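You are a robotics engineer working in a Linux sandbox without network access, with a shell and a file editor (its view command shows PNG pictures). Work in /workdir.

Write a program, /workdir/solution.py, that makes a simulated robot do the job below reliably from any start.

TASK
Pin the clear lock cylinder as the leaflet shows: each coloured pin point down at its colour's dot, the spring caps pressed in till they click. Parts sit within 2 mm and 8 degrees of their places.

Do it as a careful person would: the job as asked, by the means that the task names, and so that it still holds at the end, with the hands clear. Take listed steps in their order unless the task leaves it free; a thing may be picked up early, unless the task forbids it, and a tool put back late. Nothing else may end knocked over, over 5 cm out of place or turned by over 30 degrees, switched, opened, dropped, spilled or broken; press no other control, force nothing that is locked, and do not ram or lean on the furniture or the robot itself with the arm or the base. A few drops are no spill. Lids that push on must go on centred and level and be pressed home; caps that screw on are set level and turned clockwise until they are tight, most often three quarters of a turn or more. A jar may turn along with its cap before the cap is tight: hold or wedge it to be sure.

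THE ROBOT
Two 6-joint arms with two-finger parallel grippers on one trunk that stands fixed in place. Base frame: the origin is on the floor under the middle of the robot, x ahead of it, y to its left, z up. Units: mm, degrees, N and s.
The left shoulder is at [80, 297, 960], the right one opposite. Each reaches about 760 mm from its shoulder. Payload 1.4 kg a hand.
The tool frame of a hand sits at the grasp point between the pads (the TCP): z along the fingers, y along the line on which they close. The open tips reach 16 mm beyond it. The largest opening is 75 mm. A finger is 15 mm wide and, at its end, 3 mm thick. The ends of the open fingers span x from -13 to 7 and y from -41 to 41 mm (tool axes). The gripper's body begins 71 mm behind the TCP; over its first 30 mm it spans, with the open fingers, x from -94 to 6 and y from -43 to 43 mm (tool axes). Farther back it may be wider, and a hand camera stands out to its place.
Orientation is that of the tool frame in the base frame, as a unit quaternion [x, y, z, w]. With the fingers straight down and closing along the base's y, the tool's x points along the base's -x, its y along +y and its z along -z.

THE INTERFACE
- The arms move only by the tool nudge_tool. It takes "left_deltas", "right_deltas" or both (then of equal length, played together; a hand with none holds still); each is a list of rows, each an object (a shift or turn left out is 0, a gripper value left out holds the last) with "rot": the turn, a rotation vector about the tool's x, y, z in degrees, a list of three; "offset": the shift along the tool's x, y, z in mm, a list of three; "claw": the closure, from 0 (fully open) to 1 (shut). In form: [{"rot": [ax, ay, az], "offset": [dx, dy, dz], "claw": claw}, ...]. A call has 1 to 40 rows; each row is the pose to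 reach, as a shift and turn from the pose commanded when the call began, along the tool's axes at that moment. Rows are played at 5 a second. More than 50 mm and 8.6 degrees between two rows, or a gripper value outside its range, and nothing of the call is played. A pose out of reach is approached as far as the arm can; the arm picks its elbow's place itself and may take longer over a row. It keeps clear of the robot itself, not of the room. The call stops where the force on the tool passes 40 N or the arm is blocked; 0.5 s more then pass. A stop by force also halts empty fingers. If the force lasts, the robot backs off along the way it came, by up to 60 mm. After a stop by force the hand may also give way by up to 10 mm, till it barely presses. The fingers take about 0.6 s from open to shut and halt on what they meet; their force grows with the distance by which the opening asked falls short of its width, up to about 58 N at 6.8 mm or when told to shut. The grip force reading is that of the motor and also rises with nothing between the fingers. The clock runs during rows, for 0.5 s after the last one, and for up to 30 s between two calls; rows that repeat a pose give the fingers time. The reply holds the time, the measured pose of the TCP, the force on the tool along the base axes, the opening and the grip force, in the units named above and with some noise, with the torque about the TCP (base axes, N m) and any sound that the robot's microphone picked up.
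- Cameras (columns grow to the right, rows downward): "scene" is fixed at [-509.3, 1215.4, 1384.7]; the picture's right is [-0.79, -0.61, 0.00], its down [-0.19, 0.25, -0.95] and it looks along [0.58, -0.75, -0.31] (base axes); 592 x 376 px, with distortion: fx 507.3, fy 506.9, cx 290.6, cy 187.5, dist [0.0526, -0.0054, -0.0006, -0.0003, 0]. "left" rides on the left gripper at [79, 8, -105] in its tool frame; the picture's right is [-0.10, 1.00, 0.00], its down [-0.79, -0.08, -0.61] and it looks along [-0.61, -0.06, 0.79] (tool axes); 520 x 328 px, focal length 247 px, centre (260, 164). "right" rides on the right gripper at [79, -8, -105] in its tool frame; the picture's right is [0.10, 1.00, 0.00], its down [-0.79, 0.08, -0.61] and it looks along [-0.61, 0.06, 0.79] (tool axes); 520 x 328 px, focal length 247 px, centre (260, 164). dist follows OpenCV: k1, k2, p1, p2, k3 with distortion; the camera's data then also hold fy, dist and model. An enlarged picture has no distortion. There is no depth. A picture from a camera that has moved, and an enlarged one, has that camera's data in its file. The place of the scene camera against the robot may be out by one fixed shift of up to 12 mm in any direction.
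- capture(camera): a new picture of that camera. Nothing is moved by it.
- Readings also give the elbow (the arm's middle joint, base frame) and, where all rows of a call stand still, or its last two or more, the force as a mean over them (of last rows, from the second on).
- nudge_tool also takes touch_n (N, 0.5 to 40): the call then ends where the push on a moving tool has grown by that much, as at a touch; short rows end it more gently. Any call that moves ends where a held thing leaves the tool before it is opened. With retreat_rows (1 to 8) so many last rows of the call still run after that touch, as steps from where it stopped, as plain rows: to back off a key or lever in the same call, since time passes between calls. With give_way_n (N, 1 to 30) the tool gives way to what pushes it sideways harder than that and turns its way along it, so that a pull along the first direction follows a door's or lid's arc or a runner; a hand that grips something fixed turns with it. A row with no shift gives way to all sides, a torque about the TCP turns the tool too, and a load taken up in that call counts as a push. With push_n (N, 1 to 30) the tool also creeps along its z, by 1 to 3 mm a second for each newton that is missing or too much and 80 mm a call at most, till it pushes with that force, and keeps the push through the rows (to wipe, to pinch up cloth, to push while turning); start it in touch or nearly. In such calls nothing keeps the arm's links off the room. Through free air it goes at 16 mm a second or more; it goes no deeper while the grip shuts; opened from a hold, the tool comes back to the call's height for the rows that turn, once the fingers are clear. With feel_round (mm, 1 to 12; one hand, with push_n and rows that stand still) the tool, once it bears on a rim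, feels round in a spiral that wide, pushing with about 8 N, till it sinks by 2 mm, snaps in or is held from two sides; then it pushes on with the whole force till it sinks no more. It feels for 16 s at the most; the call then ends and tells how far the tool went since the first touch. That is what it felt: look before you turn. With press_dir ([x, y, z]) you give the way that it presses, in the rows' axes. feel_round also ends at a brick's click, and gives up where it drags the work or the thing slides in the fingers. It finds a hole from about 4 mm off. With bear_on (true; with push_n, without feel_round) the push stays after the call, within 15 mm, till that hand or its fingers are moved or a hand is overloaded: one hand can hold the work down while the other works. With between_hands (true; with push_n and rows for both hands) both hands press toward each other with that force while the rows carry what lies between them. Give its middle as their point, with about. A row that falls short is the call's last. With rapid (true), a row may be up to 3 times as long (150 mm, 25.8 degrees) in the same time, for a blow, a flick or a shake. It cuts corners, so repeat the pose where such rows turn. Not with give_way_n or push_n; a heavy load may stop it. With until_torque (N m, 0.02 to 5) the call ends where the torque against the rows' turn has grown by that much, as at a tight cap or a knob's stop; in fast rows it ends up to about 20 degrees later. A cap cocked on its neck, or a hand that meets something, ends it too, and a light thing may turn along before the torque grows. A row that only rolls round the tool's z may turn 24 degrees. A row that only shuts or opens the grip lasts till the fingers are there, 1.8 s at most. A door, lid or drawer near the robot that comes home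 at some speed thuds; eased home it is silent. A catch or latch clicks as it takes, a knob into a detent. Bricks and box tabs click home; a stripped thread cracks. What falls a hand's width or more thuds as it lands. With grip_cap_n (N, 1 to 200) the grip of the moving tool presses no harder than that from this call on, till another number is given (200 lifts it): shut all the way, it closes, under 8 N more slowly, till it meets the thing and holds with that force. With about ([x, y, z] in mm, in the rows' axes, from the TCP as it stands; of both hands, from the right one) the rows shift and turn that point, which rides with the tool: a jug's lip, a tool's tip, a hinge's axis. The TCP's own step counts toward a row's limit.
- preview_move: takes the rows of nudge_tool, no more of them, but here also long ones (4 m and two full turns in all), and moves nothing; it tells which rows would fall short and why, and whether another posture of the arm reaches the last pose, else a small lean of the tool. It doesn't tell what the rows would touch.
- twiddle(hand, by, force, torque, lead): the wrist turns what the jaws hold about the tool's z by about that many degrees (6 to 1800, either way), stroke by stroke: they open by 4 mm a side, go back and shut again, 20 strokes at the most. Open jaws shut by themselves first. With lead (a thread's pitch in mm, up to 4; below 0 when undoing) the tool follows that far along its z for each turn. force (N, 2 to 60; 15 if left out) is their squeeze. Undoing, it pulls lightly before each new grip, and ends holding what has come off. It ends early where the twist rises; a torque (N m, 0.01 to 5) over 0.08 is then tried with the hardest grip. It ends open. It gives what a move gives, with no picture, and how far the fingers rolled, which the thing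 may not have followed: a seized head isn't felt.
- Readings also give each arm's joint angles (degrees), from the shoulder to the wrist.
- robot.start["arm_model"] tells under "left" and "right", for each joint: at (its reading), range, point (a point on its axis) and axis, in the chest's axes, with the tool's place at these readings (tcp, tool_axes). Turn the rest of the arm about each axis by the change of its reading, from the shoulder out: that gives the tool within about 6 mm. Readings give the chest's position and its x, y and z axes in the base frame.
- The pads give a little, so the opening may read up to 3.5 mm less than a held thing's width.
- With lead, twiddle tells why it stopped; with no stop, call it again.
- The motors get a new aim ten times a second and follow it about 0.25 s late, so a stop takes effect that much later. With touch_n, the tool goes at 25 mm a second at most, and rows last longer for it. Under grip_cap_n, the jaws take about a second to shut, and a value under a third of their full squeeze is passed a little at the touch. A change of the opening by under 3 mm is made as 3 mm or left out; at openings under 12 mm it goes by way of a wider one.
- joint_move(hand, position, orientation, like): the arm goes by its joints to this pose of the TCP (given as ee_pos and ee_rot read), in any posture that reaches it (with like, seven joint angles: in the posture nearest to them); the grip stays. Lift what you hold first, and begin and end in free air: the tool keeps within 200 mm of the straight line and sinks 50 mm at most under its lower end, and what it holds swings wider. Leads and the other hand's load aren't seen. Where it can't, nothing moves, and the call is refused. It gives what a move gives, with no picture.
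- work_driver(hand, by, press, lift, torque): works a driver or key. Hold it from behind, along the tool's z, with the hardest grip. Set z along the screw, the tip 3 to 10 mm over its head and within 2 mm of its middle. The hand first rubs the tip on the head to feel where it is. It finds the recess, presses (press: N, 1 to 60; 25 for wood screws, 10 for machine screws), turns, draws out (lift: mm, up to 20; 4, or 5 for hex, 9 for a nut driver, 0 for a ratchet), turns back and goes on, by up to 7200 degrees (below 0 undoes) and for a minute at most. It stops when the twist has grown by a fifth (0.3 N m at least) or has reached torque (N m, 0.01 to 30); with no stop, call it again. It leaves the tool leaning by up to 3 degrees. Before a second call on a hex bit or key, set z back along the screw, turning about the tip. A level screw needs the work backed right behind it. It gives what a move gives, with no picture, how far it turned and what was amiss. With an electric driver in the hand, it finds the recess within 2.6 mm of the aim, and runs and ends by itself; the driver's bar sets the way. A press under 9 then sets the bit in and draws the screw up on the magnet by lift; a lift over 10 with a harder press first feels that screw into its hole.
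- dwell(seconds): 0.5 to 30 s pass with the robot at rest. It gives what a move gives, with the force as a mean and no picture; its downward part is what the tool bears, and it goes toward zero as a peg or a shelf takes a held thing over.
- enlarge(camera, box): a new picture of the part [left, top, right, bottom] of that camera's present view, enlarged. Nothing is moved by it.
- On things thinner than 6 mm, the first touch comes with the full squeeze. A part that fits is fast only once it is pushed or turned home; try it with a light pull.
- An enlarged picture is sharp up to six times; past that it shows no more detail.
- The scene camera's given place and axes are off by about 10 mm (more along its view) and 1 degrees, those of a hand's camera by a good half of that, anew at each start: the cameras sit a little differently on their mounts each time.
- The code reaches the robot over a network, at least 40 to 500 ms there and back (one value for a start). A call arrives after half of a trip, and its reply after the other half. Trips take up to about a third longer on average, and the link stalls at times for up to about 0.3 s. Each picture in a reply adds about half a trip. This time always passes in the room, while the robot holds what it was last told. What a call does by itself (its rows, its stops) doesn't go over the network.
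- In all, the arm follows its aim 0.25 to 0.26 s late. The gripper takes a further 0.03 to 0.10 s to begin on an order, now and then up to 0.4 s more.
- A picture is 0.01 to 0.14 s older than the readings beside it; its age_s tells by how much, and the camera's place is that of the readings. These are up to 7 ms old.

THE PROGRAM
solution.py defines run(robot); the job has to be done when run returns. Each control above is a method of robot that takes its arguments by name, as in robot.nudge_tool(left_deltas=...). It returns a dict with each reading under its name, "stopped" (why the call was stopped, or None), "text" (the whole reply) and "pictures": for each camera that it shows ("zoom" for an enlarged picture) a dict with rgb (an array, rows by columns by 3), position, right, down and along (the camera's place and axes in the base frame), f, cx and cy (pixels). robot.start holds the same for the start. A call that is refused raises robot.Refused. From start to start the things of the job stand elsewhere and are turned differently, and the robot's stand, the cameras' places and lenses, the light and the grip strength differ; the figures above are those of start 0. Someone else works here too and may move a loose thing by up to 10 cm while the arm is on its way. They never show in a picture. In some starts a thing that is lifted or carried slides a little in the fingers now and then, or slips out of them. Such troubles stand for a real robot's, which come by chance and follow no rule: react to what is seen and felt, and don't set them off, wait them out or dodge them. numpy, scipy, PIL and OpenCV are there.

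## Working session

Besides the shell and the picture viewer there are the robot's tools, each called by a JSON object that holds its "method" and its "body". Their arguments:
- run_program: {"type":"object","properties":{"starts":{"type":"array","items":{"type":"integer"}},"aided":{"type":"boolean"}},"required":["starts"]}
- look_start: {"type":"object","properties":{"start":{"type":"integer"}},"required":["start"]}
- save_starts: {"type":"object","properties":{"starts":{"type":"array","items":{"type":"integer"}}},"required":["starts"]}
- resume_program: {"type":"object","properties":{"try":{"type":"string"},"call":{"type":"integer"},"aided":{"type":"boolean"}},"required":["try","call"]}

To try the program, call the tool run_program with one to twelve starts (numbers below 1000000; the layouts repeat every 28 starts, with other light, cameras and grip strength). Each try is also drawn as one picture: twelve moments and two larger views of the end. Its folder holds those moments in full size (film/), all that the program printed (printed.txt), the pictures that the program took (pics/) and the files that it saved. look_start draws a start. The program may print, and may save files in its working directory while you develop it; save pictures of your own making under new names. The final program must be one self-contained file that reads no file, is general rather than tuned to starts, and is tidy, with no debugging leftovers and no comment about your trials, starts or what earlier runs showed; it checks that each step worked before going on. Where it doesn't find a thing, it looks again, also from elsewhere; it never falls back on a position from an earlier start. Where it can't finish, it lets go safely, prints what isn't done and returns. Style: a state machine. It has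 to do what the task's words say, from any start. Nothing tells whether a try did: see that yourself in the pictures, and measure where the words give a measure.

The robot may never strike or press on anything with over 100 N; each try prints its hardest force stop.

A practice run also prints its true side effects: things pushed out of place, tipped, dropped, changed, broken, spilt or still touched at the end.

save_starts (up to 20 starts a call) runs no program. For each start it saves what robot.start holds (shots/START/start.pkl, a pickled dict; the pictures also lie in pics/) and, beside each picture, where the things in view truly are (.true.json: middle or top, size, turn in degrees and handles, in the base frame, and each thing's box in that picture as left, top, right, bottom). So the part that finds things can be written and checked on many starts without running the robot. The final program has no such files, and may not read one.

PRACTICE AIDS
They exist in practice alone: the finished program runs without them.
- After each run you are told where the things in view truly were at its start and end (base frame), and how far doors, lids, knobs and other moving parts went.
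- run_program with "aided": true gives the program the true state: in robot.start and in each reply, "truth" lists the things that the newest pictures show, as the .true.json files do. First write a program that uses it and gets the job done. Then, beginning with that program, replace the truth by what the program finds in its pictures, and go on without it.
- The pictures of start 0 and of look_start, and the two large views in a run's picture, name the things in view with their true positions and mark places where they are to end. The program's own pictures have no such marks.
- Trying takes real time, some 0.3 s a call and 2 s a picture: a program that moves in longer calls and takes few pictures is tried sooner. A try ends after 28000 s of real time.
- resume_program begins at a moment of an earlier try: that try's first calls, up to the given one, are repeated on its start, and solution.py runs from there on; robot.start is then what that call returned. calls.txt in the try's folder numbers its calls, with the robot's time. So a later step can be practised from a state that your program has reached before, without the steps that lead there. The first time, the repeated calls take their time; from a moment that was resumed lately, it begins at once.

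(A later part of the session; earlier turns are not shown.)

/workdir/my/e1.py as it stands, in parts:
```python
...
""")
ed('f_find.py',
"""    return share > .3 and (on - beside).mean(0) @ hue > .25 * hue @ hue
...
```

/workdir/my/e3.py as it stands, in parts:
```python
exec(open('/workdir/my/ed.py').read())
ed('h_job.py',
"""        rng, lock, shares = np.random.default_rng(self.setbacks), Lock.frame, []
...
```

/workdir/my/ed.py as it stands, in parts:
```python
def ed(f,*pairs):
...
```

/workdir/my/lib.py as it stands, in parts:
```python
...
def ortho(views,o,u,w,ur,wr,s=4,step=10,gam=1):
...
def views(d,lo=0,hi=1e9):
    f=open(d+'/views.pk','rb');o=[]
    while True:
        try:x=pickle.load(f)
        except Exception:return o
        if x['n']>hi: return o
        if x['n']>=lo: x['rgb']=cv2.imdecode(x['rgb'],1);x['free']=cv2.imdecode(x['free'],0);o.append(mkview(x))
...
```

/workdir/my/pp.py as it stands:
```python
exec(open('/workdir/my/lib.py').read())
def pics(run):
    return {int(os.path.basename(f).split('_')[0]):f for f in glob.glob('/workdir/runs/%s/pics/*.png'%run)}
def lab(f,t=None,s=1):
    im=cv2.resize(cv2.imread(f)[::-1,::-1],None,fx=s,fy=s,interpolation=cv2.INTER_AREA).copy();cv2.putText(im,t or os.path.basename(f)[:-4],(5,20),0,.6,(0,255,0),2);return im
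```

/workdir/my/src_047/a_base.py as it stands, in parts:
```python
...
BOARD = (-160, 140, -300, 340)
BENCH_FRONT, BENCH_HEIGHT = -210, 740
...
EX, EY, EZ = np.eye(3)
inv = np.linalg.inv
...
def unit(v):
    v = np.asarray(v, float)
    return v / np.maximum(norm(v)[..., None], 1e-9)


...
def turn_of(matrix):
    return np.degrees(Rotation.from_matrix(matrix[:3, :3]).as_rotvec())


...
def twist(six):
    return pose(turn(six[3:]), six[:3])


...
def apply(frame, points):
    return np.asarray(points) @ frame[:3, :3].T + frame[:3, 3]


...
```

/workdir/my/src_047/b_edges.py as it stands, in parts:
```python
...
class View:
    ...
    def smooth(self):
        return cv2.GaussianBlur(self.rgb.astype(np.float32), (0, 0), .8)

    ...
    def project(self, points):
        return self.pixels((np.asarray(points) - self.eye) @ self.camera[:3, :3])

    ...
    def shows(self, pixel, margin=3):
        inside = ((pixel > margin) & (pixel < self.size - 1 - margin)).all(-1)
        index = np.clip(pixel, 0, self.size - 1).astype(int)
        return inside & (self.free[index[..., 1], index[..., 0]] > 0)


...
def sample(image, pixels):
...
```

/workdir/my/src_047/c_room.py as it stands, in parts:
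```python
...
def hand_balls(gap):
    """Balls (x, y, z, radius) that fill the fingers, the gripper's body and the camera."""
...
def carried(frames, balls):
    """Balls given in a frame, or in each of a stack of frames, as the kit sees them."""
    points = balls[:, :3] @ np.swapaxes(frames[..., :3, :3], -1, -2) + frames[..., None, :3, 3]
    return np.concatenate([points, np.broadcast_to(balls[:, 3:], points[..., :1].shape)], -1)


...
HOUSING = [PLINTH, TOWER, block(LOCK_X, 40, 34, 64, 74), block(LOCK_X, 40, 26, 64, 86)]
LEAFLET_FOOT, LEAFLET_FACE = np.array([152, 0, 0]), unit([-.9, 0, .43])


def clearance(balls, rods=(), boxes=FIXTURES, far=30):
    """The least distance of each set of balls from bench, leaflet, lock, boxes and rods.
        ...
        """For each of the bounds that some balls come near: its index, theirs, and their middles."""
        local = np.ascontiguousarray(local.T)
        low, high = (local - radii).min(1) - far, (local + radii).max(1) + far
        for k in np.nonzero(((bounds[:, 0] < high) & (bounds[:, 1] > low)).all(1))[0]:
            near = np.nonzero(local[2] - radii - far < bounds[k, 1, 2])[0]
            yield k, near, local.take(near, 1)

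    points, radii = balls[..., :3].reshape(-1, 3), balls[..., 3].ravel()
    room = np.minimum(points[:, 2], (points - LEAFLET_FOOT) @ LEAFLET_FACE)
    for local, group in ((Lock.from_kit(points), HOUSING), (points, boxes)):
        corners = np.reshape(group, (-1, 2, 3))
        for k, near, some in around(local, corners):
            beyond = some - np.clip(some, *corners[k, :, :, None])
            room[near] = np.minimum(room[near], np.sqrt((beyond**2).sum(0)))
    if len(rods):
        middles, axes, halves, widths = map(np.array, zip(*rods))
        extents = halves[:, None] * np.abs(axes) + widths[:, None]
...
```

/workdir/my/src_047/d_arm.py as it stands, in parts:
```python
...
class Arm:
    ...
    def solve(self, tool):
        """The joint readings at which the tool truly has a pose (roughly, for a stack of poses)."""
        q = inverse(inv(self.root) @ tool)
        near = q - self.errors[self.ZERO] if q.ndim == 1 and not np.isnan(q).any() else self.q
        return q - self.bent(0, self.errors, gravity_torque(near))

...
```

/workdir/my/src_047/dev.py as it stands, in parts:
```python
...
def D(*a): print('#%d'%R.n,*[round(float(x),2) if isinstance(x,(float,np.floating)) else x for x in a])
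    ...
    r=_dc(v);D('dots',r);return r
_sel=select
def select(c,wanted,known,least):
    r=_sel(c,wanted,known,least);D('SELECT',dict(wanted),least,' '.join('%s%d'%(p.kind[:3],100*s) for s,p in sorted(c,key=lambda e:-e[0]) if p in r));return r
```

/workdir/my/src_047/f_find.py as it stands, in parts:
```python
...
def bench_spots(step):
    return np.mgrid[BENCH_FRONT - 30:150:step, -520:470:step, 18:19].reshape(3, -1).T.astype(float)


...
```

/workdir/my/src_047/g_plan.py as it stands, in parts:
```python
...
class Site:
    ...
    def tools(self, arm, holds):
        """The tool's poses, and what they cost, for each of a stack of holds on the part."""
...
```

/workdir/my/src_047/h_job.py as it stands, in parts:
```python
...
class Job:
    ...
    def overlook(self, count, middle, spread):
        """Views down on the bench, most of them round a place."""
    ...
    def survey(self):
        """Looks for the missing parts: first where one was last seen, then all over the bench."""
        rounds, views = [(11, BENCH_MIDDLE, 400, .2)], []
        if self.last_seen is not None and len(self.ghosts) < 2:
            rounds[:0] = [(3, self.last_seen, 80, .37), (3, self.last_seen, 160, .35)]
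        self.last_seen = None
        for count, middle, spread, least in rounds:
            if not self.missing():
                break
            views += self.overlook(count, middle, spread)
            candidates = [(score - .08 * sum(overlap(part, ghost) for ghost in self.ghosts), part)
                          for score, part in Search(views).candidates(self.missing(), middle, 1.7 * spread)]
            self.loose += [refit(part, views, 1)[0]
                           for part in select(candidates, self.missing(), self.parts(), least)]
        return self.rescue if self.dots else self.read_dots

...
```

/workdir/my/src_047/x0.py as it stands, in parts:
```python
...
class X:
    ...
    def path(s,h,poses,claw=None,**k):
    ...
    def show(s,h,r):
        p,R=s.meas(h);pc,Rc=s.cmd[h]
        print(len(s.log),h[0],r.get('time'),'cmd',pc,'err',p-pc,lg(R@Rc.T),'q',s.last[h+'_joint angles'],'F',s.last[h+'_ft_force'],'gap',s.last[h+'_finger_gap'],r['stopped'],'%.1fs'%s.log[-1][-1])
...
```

View /workdir/runs/047_start2026/film.png

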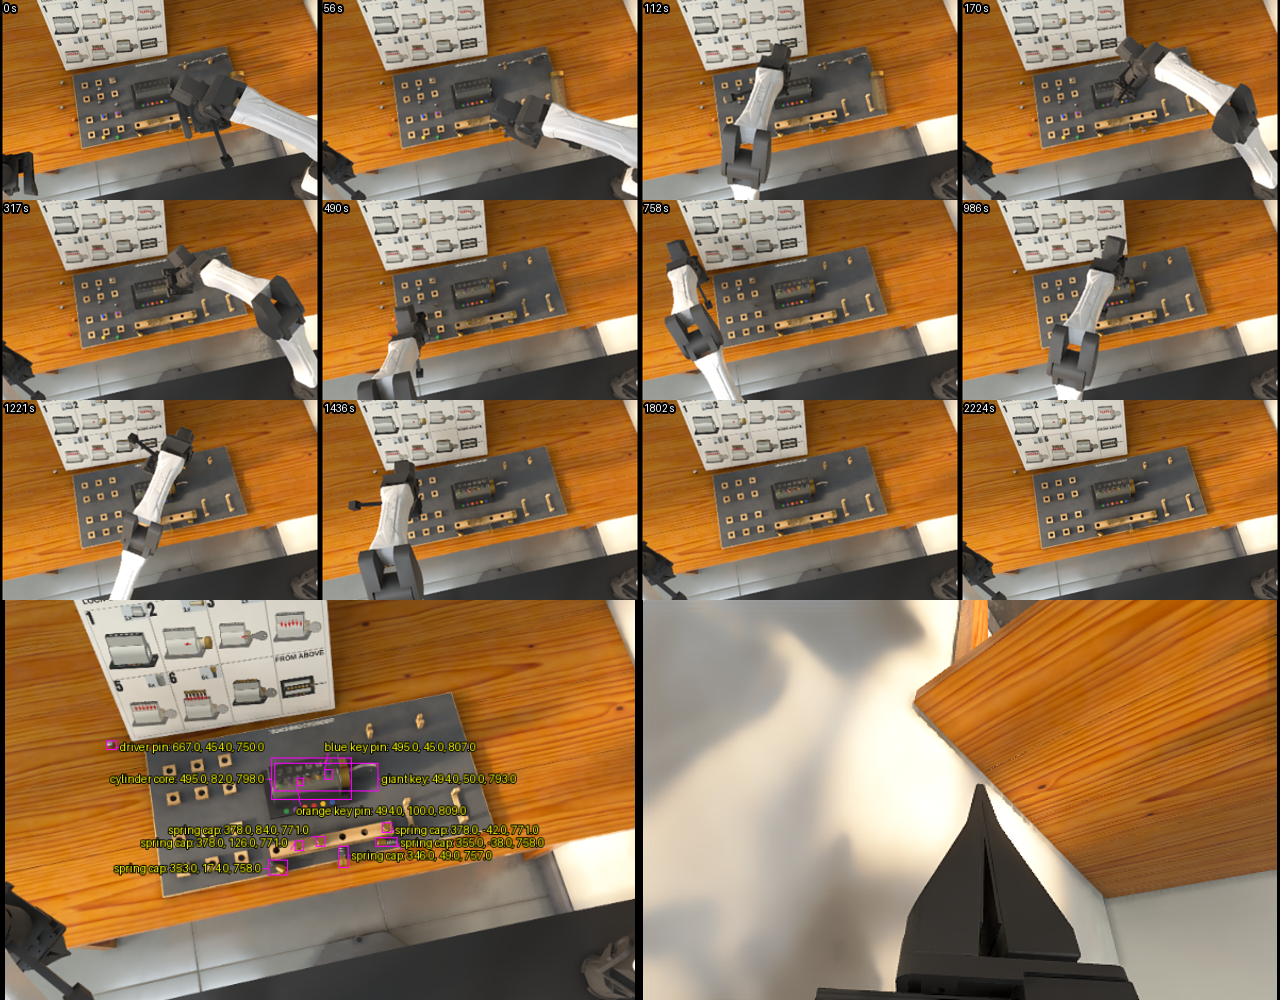

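```bash
cd /workdir; export OMP_NUM_THREADS=1 OPENBLAS_NUM_THREADS=1; cat > my/t1.py <<'E'
exec(open('/workdir/my/pp.py').read())
ims=[]
for k in (0,1,10,15,22,26):
    V,_=survey(k)
    ims.append(ortho(V,LEAFLET_FOOT,-EY,unit([.43,0,.9]),(-480,200),(-20,240),s=1.15,step=40))
show(ims,2)
E
timeout 200 python3 my/t1.py; cat src/g_plan.py
```

```text
# ---------------------------------------------------------------- choosing grips and viewpoints

Grip = collections.namedtuple('Grip', 'frame width cost')
Stand = collections.namedtuple('Stand', 'cost tool gap')
Plan = collections.namedtuple('Plan', 'cost arm grip pick site')
EASY, HOPELESS = 14, 70                     # costs of plans


def pinch(axes, on_part, on_pads):
    """The tool's pose that brings a point between the pads to a point of the part."""
    return pose(axes, np.subtract(on_part, axes @ on_pads))


def core_grips():
    for tilt, lean in itertools.product(range(0, 60, 10), range(-40, 41, 8)):
        for way, z, width, cost in ((90, 140, 56, 5), (90, 144, 56, 7), (90, 104, 49.4, 0),
                                    (90, 85, 49.4, 0), (-90, 75, 49.4, 0)):
            yield Grip(pinch(ALONG_BORE.T @ attitude(way, tilt, lean), z * EZ, (-3, 0, 2)), width,
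                       cost + abs(tilt - 35) / 20 + abs(lean) / 20)


def key_grips():
    """Aslant over the bow, one finger on the key's shoulder."""
    shoulder = np.array([0, 12.3, KEY_SHOULDER])
    for slant, tilt, shallow in itertools.product((30, 35, 40), range(15, 55, 5), range(4)):
        axes = ALONG_BORE.T @ attitude(0, tilt, slant)
        width = (shoulder - BOW) @ axes[:, 1] + BOW_R
        yield Grip(pinch(axes, shoulder, (-1, width / 2, 9 + shallow)), width, 2 + 2 * shallow + abs(tilt - 25) / 20)


def small_grips(kind):
    """Across the upper end, from end to end, and for a cap also by its spring."""
    top, width = PROFILES[kind][-1][0], 2 * PROFILES[kind][-2][1]
    ways = [(tilt, 0, top - down, 0, width, (5 - min(down, 5))**2 / 5 + abs(tilt - 25) / 25)
            for tilt in range(-110, 151, 5) for down in (1, 3, 5, 8)[:4 - (kind == 'cap')]]
    ways += [(0, lean, top / 2, aside, top, 3 + abs(aside)) for lean in (-90, 90) for aside in (0, -4, 4)]
    if kind == 'cap':
        ways += [(side * tilt, 0, z, 0, 10.2, 2) for side in (-1, 1) for tilt in (70, 90, 110) for z in (7, 12)]
    for (tilt, lean, z, aside, across, cost), shallow in itertools.product(ways, (0, 2, 4)):
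        yield Grip(pinch(attitude(0, tilt, lean), z * EZ, (1, aside, 9 + shallow)), across, cost + shallow)
    if kind != 'cap':
        # A leaning hand reaches farthest, but its upper finger needs a deep hold.
        for tilt, side, lean, down in itertools.product(range(30, 61, 5), (-1, 1), (20, 30, 35, 40), (4, 6)):
            yield Grip(pinch(attitude(0, tilt, side * lean), (top - down) * EZ, (1, 0, 9)), width + 4,
                       lean / 2 + 2 * (6 - down))


@functools.cache
def grips(kind):
    """The ways to hold a part, as tool poses in its frame."""
    return list(core_grips() if kind == 'core' else key_grips() if kind == 'key' else small_grips(kind))


@functools.cache
def settled_grips(kind):
    """The same ways, as they are once the pads have turned the part square."""
    return [grip._replace(frame=inv(squared(Part(kind, inv(grip.frame))).frame)) for grip in grips(kind)]


SPINS = np.array([pose(turn([0, 0, a])) for a in range(0, 360, 10)])


class Site:
    """Where a part is taken or let go: its poses there (one will do), and the way in and out."""

    def __init__(self, name, frames, approach, costs=0, hole=None):
        self.name, self.frames, self.approach = name, np.array(frames), np.array(approach)
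        self.costs, self.hole = np.array(costs), hole
        self.stands = {}

    def tools(self, arm, holds):
        """The tool's poses, and what they cost, for each of a stack of holds on the part."""
        tools, costs = self.frames @ holds[:, None], self.costs
        if self.name == 'hole':
            sink = sink_of(holds)[:, None]
            tools[..., 2, 3] -= sink
            costs = costs + np.where(sink > 5, (10 - sink)**2 / 3, np.inf)
        return tools, costs + posture_cost(arm, tools, self.approach)

    def stand(self, arm, grip, rods):
        """The best pose and opening of the hand here, for one grip."""
        key = arm, grip.frame.tobytes()
        if key not in self.stands:
            (tools,), (costs,) = self.tools(arm, grip.frame[None])
            self.stands[key] = best_stand(tools, costs, self.approach, grip.width, rods)
        return self.stands[key]

    def release(self, arm, grip, rods):
        """The stand for letting go; a little above the mat where the fingertips would touch it first."""
        for height in (0, 2, 4, 7, 12) if self.name == 'mat' else (0,):
            raised = Site(self.name, shifted(self.frames, height * EZ), self.approach, self.costs)
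            stand = raised.stand(arm, grip, rods)
            if stand.tool is not None:
                return stand
        raise Trouble(f'the {arm.held.kind} cannot be put in place as it is held')


def mouth_of(hole):
    """The mouth of a chamber or, counting on from those, of a hole in the caps' rack."""
    if hole < len(CHAMBERS):
        return Lock.to_kit((LOCK_X, CHAMBERS[hole], LOCK_TOP))
    return np.array([*RACK[hole - len(CHAMBERS)], RACK_Z], float)


def seat_of(kind, short=0):
    """The pose of core or key when it is so many millimetres short of home."""
    return Lock.frame @ pose(ALONG_BORE, SEATED[kind] - short * EY)


def hole_site(hole):
    return Site('hole', shifted(SPINS, mouth_of(hole)), 24 * EZ, hole=hole)


def bore_site(kind):
    """Core and key are carried in only so far; the fingers push them the rest of the way."""
    shorts = dict(core=(50, 68), key=(6, 14))[kind]
    return Site('bore', [seat_of(kind, short) for short in shorts],
                (TRAVEL[kind] + 14 - shorts[0]) * seat_of(kind)[:3, 2], (0, 1))


def site_of(part):
    """The place where a part is; a driver may be taken by either end."""
    if not part.small:
        return Site('mat', [part.frame], 45 * EZ)
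    ways = [part] + [part.reversed()] * (part.kind == 'driver')
    return Site('mat', np.vstack([way.frame @ SPINS for way in ways]), 30 * EZ)


def free_places(kind, rods, count, rng):
    """Poses in which a part could lie on the mat with room all round it, its grips facing up."""
    spots = rng.uniform((BOARD[0] + 45, BOARD[2] + 45, 0), (BOARD[1] - 45, BOARD[3] - 45, 0), (3000, 3))
    middles, axes = resting(kind, spots, rng.uniform(-np.pi, np.pi, len(spots)), 1)
    length, radius = PROFILES[kind][-1]
    line = middles[:, None] + np.linspace(-.5, .5, 7)[:, None] * length * axes[:, None]
    line[..., 2] = MAT_Z + radius + 8
    room = clearance(np.dstack([line, np.zeros(line.shape[:2])]), rods, FIXTURES[:-1], far=50)
    free = (room > radius + 12) & (terrain(line) == MAT_Z).all(1)
    frames = np.array([Part.at(kind, *place).frame for place in zip(middles[free], axes[free][:count])])
    return frames.reshape(-1, 4, 4) @ pose(turn(-90 * EZ * (kind != 'core')))


def stood_up(frames):
    """Upright poses on the mat in place of lying ones."""
    return np.array([pose(at=(*frame[:2, 3], MAT_Z)) for frame in frames]).reshape(-1, 4, 4)


def refuge(kind, rods, rng):
    """Where a held part can be put down: the key in its stand, any other on the mat."""
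    if kind == 'key':
        return Site('mat', [pose(ALONG_BORE, STOWED[kind])], 45 * EZ)
    frames = free_places(kind, rods, 200 if kind == 'core' else 30, rng)
    if kind != 'core':
        frames = np.vstack([frame @ SPINS[::3] for frame in (*frames, *stood_up(frames))])
    return Site('mat', frames, 40 * EZ)


def reach_of(grip):
    """How far a small part that stands upright reaches below the fingers."""
    balls = carried(grip, hand_balls(0)[:16])
    return (balls[..., 2] - balls[..., 3]).min(-1)


def sink_of(grip):
    """How deep into a hole the part is taken before it is let go."""
    return np.minimum(reach_of(grip) - 1.5, 10)


def posture_cost(arm, tools, approach):
    """For a stack of poses, each reached by a straight approach: infinite where out of reach."""
    cost = 0
    for share in (0, 1):
        q = arm.solve(shifted(tools, share * approach))
        room = np.minimum(joint_room(q), np.nan_to_num(q[..., 2] - 22) / 2)
        cost = cost + np.where(room > 3, np.maximum(14 - room, 0)**2 / 30
                               + (q[..., 0] / 62)**8 + (q[..., 4] / 40)**2 + (q[..., 5] / 90)**2, np.inf)
    for tool in arm.shunned:
        alike = np.interp((tools * tool)[..., :3, :3].sum((-1, -2)), (2.7, 3), (0, 1))
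        cost = cost + 10 * alike * (norm((tools - tool)[..., :3, 3]) < 45)
    return cost


def backed(tools, height):
    """Poses drawn back upward in the pads' own plane, so that the fingers clear what is between them."""
    tools = tools.copy()
    tools[..., :3, 3] += height * unit(EZ - tools[..., 2:3, 1] * tools[..., :3, 1])
    return tools


def opened(tools, by):
    """Poses raised so that the lower finger, opened by so much, is no lower than when shut."""
    tools = tools.copy()
    tools[..., 2, 3] += by / 2 * np.abs(tools[..., 2, 1])
    return tools


def best_stand(tools, costs, approach, width, rods):
    """The cheapest of the tool's poses once crowding is counted, with the opening to use.

    What lies right under the fingertips crowds them less than what stands beside them.
    """
    hopeful = np.argsort(costs)[:min(40, np.isfinite(costs).sum())]
    best = Stand(np.inf, None, None)
    for spare, extra in ((10, 0), (6, 3)) if width else ((0, 0),):
        if len(hopeful) and costs.min() + extra < best.cost:
            gap, there = min(width + spare, FULL_GAP), opened(tools[hopeful], spare * (width < 45))
            sweep = np.array([shifted(there, share * approach) for share in (0, .3, 1)]
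                             + [backed(there, height) for height in (3, .4 * approach[2], approach[2])])
            lowest, *others = clearance(carried(sweep, hand_balls(gap)), rods, far=6)
            room = np.min([np.maximum(lowest, 2.5 * lowest), *others], 0)
            total = costs[hopeful] + extra + np.interp(room, (-.81, -.8, .5, 1.5, 3, 5), (1e9, 40, 13, 6, 2, 0))
            if total.min() < min(best.cost, 1e3):
                best = Stand(total.min(), tools[hopeful[total.argmin()]], gap)
    return best


def best_plan(arms, kind, source, target, rods, limit):
    """The cheapest way to take a part from site to site, if there is one under the limit."""
    def postures(site, ways):
        holds = np.array([grip.frame for grip in ways])
        return np.array([site.tools(arm, holds)[1].min(1, initial=np.inf) for arm in arms])

    taken, settled, best = grips(kind), settled_grips(kind), None
    first, second = postures(source, taken), postures(target, settled)
    least = first + second + [grip.cost for grip in taken]
    for which, k in zip(*np.unravel_index(np.argsort(least, None), least.shape)):
        if least[which, k] >= limit - .5:
            break
        arm, grip = arms[which], taken[k]
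        pick = source.stand(arm, grip, rods)
        if grip.cost + pick.cost + second[which, k] < limit:
            cost = grip.cost + pick.cost + target.stand(arm, settled[k], rods).cost
            if cost < limit:
                best, limit = Plan(cost, arm, grip, pick, target), cost
    return best


def relay_plan(arms, kind, source, target, rods, limit, rng):
    """A plan to lay a part down where it can be taken better; its cost is that of both legs."""
    best = None
    for attempt in range(100):
        places = free_places(kind, rods, 4 + 80 // (1 + attempt), rng)
        stops = Site('mat', stood_up(places) if kind == 'driver' and attempt % 4 < 2 else places, source.approach)
        onward = best_plan([arms[attempt % 2]], kind, stops, target, rods, min(limit, 25))
        if onward:
            stop = site_of(Part(kind, onward.pick.tool @ inv(onward.grip.frame)))
            first = best_plan(arms, kind, source, stop, rods, limit - onward.cost)
            if first:
                limit = first.cost + onward.cost
                best = first._replace(cost=limit)
        if best and best.cost < 3 * attempt + 12:
            break
    return best


def best_touch(arms, point, approach, rods):
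    """An arm, a tool pose and a point of the shut fingers with which to press on a point."""
    if approach[2]:
        pad, choices = (4.5, 0, FINGER_TIP), itertools.product(range(-60, 61, 10), range(5, 50, 5), [0])
    else:
        pad, choices = (-1, 4, 8), itertools.product((-15, 0, 15), range(0, 55, 5), range(0, 30, 5))
    choices = np.array(list(choices))
    tools = np.array([pinch(attitude(*choice), point, pad) for choice in choices])
    stands = {arm: best_stand(tools, posture_cost(arm, tools, approach) + np.abs(choices) @ (.02, .15, .05),
                              approach, 0, rods) for arm in arms}
    arm = min(arms, key=lambda arm: stands[arm].cost + 3 * (arm is not arms[0]))
    if stands[arm].tool is None:
        raise Trouble('no hand can press there')
    return arm, stands[arm].tool, np.array(pad)


@functools.cache
def glances():
    """Tool axes, each with a direction in the picture's free half and a share of the distance."""
    draws = np.random.default_rng(0).uniform((-170, -30, -45, -.6, -.42, .9),
                                             (170, 80, 45, .6, -.2, 1.5), (5000, 6))
    return (np.array([attitude(*draw[:3]) for draw in draws]),
            unit(np.c_[draws[:, 3:5], np.ones(len(draws))]), draws[:, 5])


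def viewpoint(arm, point, distance, fault, rods, room=18):
    """Joint readings from which the camera sees a point; fault(eyes) rates the camera's places."""
    axes, sights, shares = glances()
    eyes = point - np.einsum('nij,nj->ni', axes @ arm.lens[:3, :3], sights) * shares[:, None] * distance
    tools = np.tile(np.eye(4), (len(axes), 1, 1))
    tools[:, :3, :3], tools[:, :3, 3] = axes, eyes - axes @ arm.lens[:3, 3]
    q = arm.solve(tools)
    cost = fault(eyes) + 20 * shares + np.abs(q - arm.q).max(1) / 12 + (q[:, 4] / 25)**2
    fit = (joint_room(q) > 5) & (q[:, 2] > 35) & (q[:, 2] < 150) & (tools[:, 2, 3] > 70)
    order = np.nonzero(fit)[0][np.argsort(cost[fit])]
    for some in np.array_split(order, 1 + len(order) // 40) if len(order) else []:
        free = clearance(carried(tools[some], hand_balls(arm.gap)), rods, far=room + 1) > room
        if free.any():
            return q[some[free.argmax()]]
    raise Trouble(f'the {arm.name} camera finds no place to look from')


def vantages(arms, spots, weights, count, rng):
    """Arms and joint readings from which, taken together, the spots are seen best from above."""
    options = []
    for arm in arms:
        draws = rng.uniform((-140, -30, -20, -230, -480), (140, 15, 20, 50, 480), (2500, 5))
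        tools = np.array([pose(attitude(*draw[:3]), (*draw[3:], 180)) for draw in draws])
        q = arm.solve(tools)
        view = copy.deepcopy(arm.wide)
        view.hide([apply(inv(arm.lens), hull) for hull in hand_hulls(0, 4)])
        for k in np.nonzero((joint_room(q) > 5) & (q[:, 2] > 40) & (q[:, 2] < 140))[0]:
            view.camera = tools[k] @ arm.lens
            seen = view.shows(view.project(spots), 15) & ~screened(spots, view.eye, [RACK_BLOCK])
            options.append((arm, q[k], view.eye, seen * unit(view.eye - spots)[:, 2]**4))
    chosen = []
    for _ in range(count):
        best = max(options, key=lambda option: weights @ option[3])
        weights = weights * (1 - .6 * best[3])
        options = [option for option in options if norm(option[2] - best[2]) > 90]
        chosen.append(best)
    return [option[:2] for option in sorted(chosen, key=lambda o: (o[0].name, o[1][5] > 0, o[2][1]))]
```

View /workdir/my/a.png

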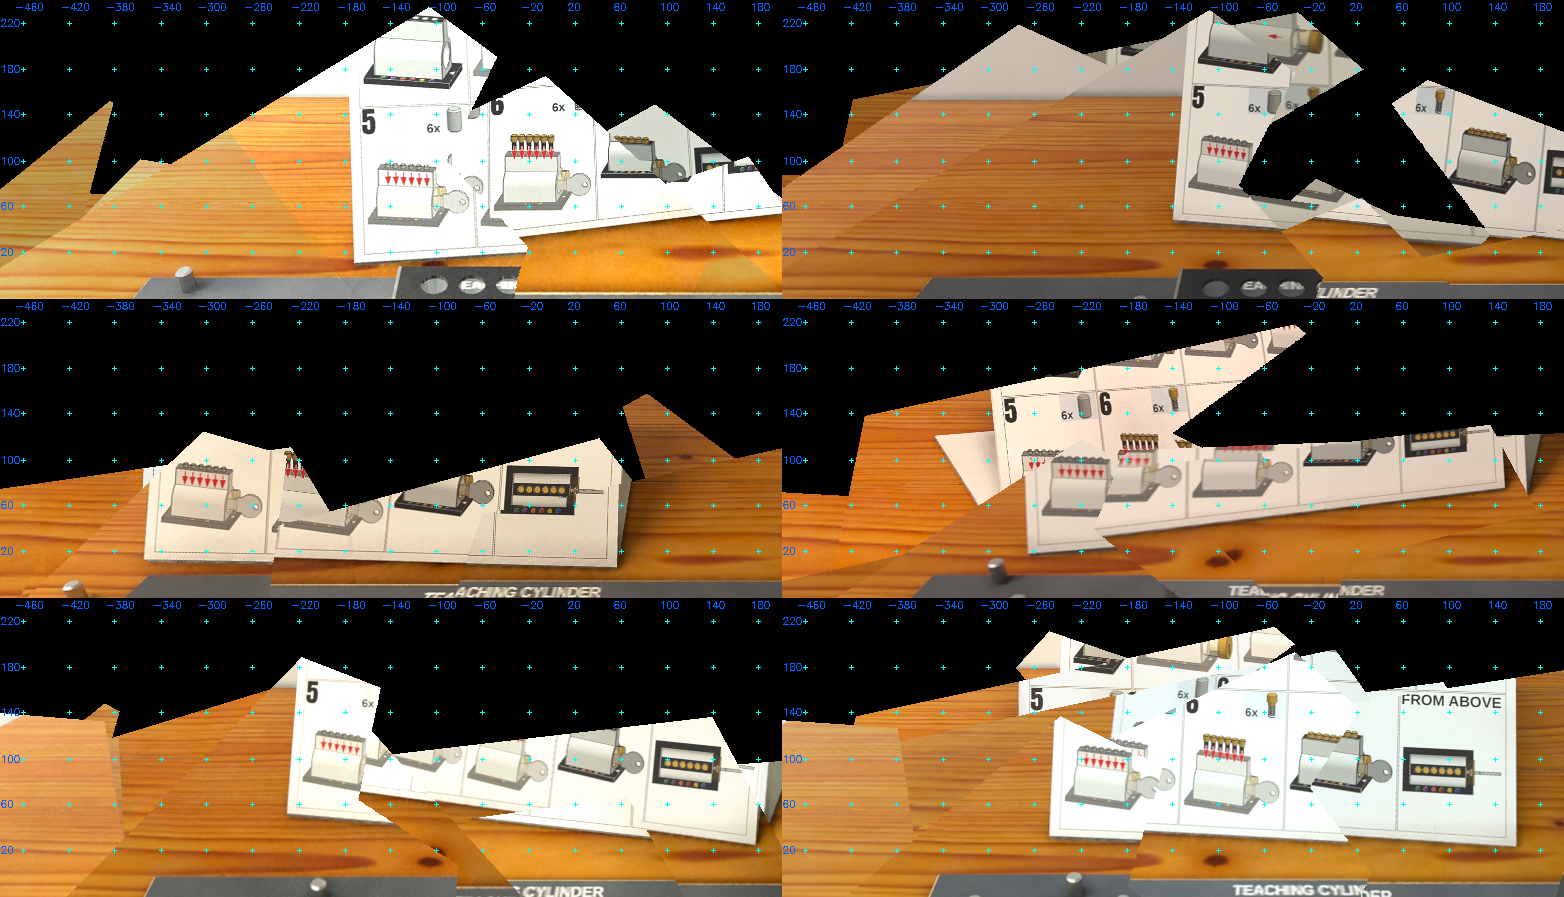

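```bash
cd /workdir; export OMP_NUM_THREADS=1 OPENBLAS_NUM_THREADS=1; cat > my/t1.py <<'E'
exec(open('/workdir/my/pp.py').read())
cv2.setNumThreads(1)
def rough(views,half=222):
    up=np.cross(EY,LEAFLET_FACE)
    rim=np.array([np.linspace(-.9,.9,8)[:,None]*half*EY]+[s*half*EY+np.linspace(15,120,8)[:,None]*up for s in(1,-1)])
    inward=8*np.array([up,-EY,EY])[:,None]
    frames=np.array([twist([x,y,0,0,0,yaw]) for x,y,yaw in itertools.product(range(150,290,8),range(-200,200,8),range(-20,21,2))])
    pts=np.array([rim+inward,rim-inward])
    P=np.einsum('nij,abcj->nabci',frames[:,:3,:3],pts)+frames[:,None,None,None,:3,3]
    total,count=0,2
    for v in views:
        im=v.smooth();pale=im.min(2)/(im.max(2)+1);px=v.project(P);seen=v.shows(px).all(1);s=sample(pale,px)
        total=total+((s[:,0]-s[:,1])*seen).sum(-1);count=count+seen.sum(-1)
    c=total/count;b=c.sum(1).argmax()
    return frames[b],c[b]
ims=[]
for k in range(28):
    V,_=survey(k);t=time.time();F,c=rough(V);t=time.time()-t
    print(k,F[:2,3],turn_of(F)[2].round(),c,'%.1fs'%t,'ends',apply(F,222*EY)[:2].round(),apply(F,-222*EY)[:2].round(),flush=True)
    if k in(0,1,10,15,22,26,5,7):
        im=ortho(V,F[:3,3],-F[:3,1],F[:3,:3]@np.cross(EY,LEAFLET_FACE),(-320,320),(-20,240),s=1.2,step=40);ims.append(im)
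show(ims,2)
E
timeout 550 python3 my/t1.py
```

```text
0 [190. -40.] 6.0 [0.73 0.66 0.02] 1.5s ends [167. 181.] [ 213. -261.]
1 [206. -64.] -8.0 [0.61 0.38 0.32] 1.4s ends [237. 156.] [ 175. -284.]
2 [206. 128.] 6.0 [0.4  0.64 0.42] 1.4s ends [183. 349.] [229. -93.]
3 [190.  24.] 2.0 [0.66 0.6  0.3 ] 1.5s ends [182. 246.] [ 198. -198.]
4 [190.  80.] 0.0 [0.66 0.15 0.71] 1.4s ends [190. 302.] [ 190. -142.]
5 [182.   8.] -6.0 [0.56 0.39 0.46] 1.4s ends [205. 229.] [ 159. -213.]
6 [214.  16.] -14.0 [0.32 0.57 0.55] 1.5s ends [268. 231.] [ 160. -199.]
7 [230. -16.] -12.0 [0.41 0.32 0.58] 1.4s ends [276. 201.] [ 184. -233.]
8 [206. -40.] 8.0 [0.6  0.53 0.24] 1.4s ends [175. 180.] [ 237. -260.]
9 [182.  32.] -4.0 [0.6  0.26 0.51] 1.5s ends [197. 253.] [ 167. -189.]
10 [166. 152.] -2.0 [0.61 0.43 0.26] 1.4s ends [174. 374.] [158. -70.]
11 [198.  72.] -12.0 [0.64 0.58 0.21] 1.4s ends [244. 289.] [ 152. -145.]
12 [174. -40.] 4.0 [0.74 0.63 0.01] 1.5s ends [159. 181.] [ 189. -261.]
13 [206. -16.] 2.0 [0.61 0.49 0.  ] 1.4s ends [198. 206.] [ 214. -238.]
14 [222. 104.] -12.0 [0.74 0.07 0.61] 1.4s ends [268. 321.] [ 176. -113.]
15 [214.  64.] 8.0 [0.61 0.36 0.24] 1.4s ends [183. 284.] [ 245. -156.]
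16 [206. -48.] 4.0 [0.7  0.33 0.03] 1.4s ends [191. 173.] [ 221. -269.]
17 [198. -40.] -6.0 [0.68 0.14 0.56] 1.4s ends [221. 181.] [ 175. -261.]
18 [230. 112.] -10.0 [0.5  0.25 0.57] 1.5s ends [269. 331.] [ 191. -107.]
19 [206.  32.] -8.0 [0.59 0.15 0.44] 1.4s ends [237. 252.] [ 175. -188.]
20 [182.  24.] -2.0 [0.61 0.51 0.13] 1.4s ends [190. 246.] [ 174. -198.]
21 [206.  80.] -10.0 [0.69 0.54 0.25] 1.4s ends [245. 299.] [ 167. -139.]
22 [206.  24.] -8.0 [0.7 0.7 0.3] 1.4s ends [237. 244.] [ 175. -196.]
23 [190. -24.] 6.0 [0.49 0.05 0.39] 1.5s ends [167. 197.] [ 213. -245.]
24 [190. -64.] 4.0 [0.6  0.68 0.26] 1.5s ends [175. 157.] [ 205. -285.]
25 [182. -48.] -2.0 [0.71 0.04 0.61] 1.4s ends [190. 174.] [ 174. -270.]
26 [190.  32.] -4.0 [0.71 0.63 0.07] 1.5s ends [205. 253.] [ 175. -189.]
27 [198. -32.] 8.0 [0.62 0.47 0.19] 1.5s ends [167. 188.] [ 229. -252.]
```

View /workdir/my/a.png

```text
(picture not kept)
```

```bash
cd /workdir; export OMP_NUM_THREADS=1 OPENBLAS_NUM_THREADS=1; cat > my/e4.py <<'E'
exec(open('/workdir/my/ed.py').read())
ed('c_room.py',
"""LEAFLET_FOOT, LEAFLET_FACE = np.array([152, 0, 0]), unit([-.9, 0, .43])
""",'''

class Leaflet:
    """It stands somewhere behind the board; till it is found, all the room there counts as taken."""

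    FACE, HALF_WIDTH, MARGIN = unit([-.9, 0, .43]), 210, 12
    frame = None

    @classmethod
    def distance(cls, points):
        room = (points - (BOARD[1] + cls.MARGIN) * EX) @ cls.FACE
        if cls.frame is None:
            return room
        local = apply(inv(cls.frame), points)
        return np.maximum(room, np.maximum(local @ cls.FACE, np.abs(local[:, 1]) - cls.HALF_WIDTH) - cls.MARGIN)
''',
"(points - LEAFLET_FOOT) @ LEAFLET_FACE)","Leaflet.distance(points))")
ed('f_find.py',
"""    return np.mgrid[BENCH_FRONT - 30:150:step, -520:470:step, 18:19].reshape(3, -1).T.astype(float)
""",'''    spots = np.mgrid[BENCH_FRONT - 30:245:step, -550:505:step, 18:19].reshape(3, -1).T.astype(float)
    return spots[Leaflet.distance(spots) > 0]


def find_leaflet(views):
    """The leaflet's frame, by its pale face standing out from the bench at its foot and sides; or None."""
    up, half = np.cross(EY, Leaflet.FACE), Leaflet.HALF_WIDTH * EY
    rims = np.array([np.linspace(-.9 * half, .9 * half, 8)]
                    + [np.linspace(end + 15 * up, end + 120 * up, 8) for end in (half, -half)])
    inward = 8 * np.array([up, -EY, EY])[:, None]
    frames = [twist([x, y, 0, 0, 0, yaw])
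              for x, y, yaw in itertools.product(range(150, 290, 8), range(-200, 240, 8), range(-20, 21, 2))]
    points = np.array([apply(frame, [rims + inward, rims - inward]) for frame in frames])
    total, count = 0, 2
    for view in views:
        image, pixels = view.smooth(), view.project(points)
        pale, seen = sample(image.min(2) / (image.max(2) + 1), pixels), view.shows(pixels).all(1)
        total, count = total + ((pale[:, 0] - pale[:, 1]) * seen).sum(-1), count + seen.sum(-1)
    best = (total / count).sum(1).argmax()
    foot, *sides = total[best] / count[best]
    return frames[best] if min(foot, sum(sides)) > .3 else None
''')
ed('g_plan.py',
"""(140, 15, 20, 50, 480), (2500, 5))
""","""(140, 15, 20, 100, 510), (3000, 5))
""",
"""        q = arm.solve(tools)
        view = copy""","""        tools = tools[clearance(carried(tools, hand_balls(0)), boxes=()) > 25]
        q = arm.solve(tools)
        view = copy""")
ed('h_job.py',
"""            views += self.overlook(count, middle, spread)
""","""            views += self.overlook(count, middle, spread)
            if Leaflet.frame is None:
                Leaflet.frame = find_leaflet(views)
""")
ed('dev.py',"""_sel=select
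""","""_fl=find_leaflet
def find_leaflet(v):
    r=_fl(v);D('leaflet',None if r is None else (r[:2,3],turn_of(r)[2].round()));return r
_sel=select
""")
E
python3 my/e4.py; cat > my/t1.py <<'E'
exec(open('/workdir/my/pp.py').read())
cv2.setNumThreads(1)
L={}
for k in range(28):
    V,_=survey(k);t=time.time();L[k]=F=find_leaflet(V)
    o=[]
    for d in sorted(glob.glob('/workdir/runs/0[34]*_start*')):
        run=os.path.basename(d)
        if run<'036' or int(run.split('start')[1])%28!=k or not os.path.exists(d+'/views.pk'): continue
        W=[v for v in views(d,0,112) if v.size[0]>1000]
        if len(W)>8: G=find_leaflet(W);o.append(None if G is None else np.r_[G[:2,3],turn_of(G)[2]].round().astype(int).tolist())
    print(k,None if F is None else np.r_[F[:2,3],turn_of(F)[2]].round(),o,flush=True)
pickle.dump(L,open('/workdir/my/leaf.pkl','wb'))
E
timeout 550 python3 my/t1.py
```

```text
0 [190. -32.   6.] [[182, -32, 6], [190, -32, 6], [182, -32, 6]]
1 [206. -56.  -6.] [[206, -56, -6], [206, -56, -10]]
2 [182. 144.  -2.] [[182, 144, -2], [182, 144, -2]]
3 [182.  24.   2.] [[182, 24, 2], [190, 32, 2]]
4 [182.  72.   0.] [[182, 80, -2]]
5 [174.   0.  -4.] [[174, 0, -4], [174, 8, -6]]
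6 [198.   8. -10.] [[198, 16, -12]]
7 [222. -16. -12.] [[222, -16, -12]]
8 [198. -32.   6.] [[206, -32, 10]]
9 [182.  32.  -6.] [[182, 24, -4], [174, 24, -4]]
10 [166. 152.  -2.] [[166, 152, -2], [166, 152, -2], [166, 152, -2]]
11 [198.  80. -12.] [[198, 80, -12]]
12 [174. -32.   2.] [[174, -32, 2], [174, -32, 4], [174, -32, 4]]
13 [206.   0.   2.] [[206, 0, 2]]
14 [214.  96. -10.] [[214, 96, -10], [222, 88, -10]]
15 [206.  64.   8.] [[206, 64, 8]]
16 [206. -40.   4.] [[206, -48, 4], [206, -40, 4]]
17 [190. -48.  -6.] [[198, -48, -6]]
18 [222. 112. -10.] [[222, 112, -10], [222, 112, -10]]
19 [198.  32.  -8.] [[198, 32, -8], [198, 32, -8], [198, 32, -8]]
20 [182.  32.  -2.] [[182, 24, 0]]
21 [206.  88. -10.] [[198, 88, -10], [206, 88, -10], [206, 88, -10]]
22 [206.  32.  -6.] [[206, 32, -6]]
23 [190. -32.   8.] [[190, -32, 8], [190, -32, 6], [198, -32, 10]]
24 [190. -56.   4.] [[190, -64, 6]]
25 [182. -64.   0.] [[182, -64, 0], [182, -64, 0], [182, -64, 0]]
26 [190.  40.  -4.] [[190, 40, -4], [190, 40, -4], [190, 40, -4]]
27 [190. -24.   8.] [[182, -16, 4], [190, -24, 8]]
```

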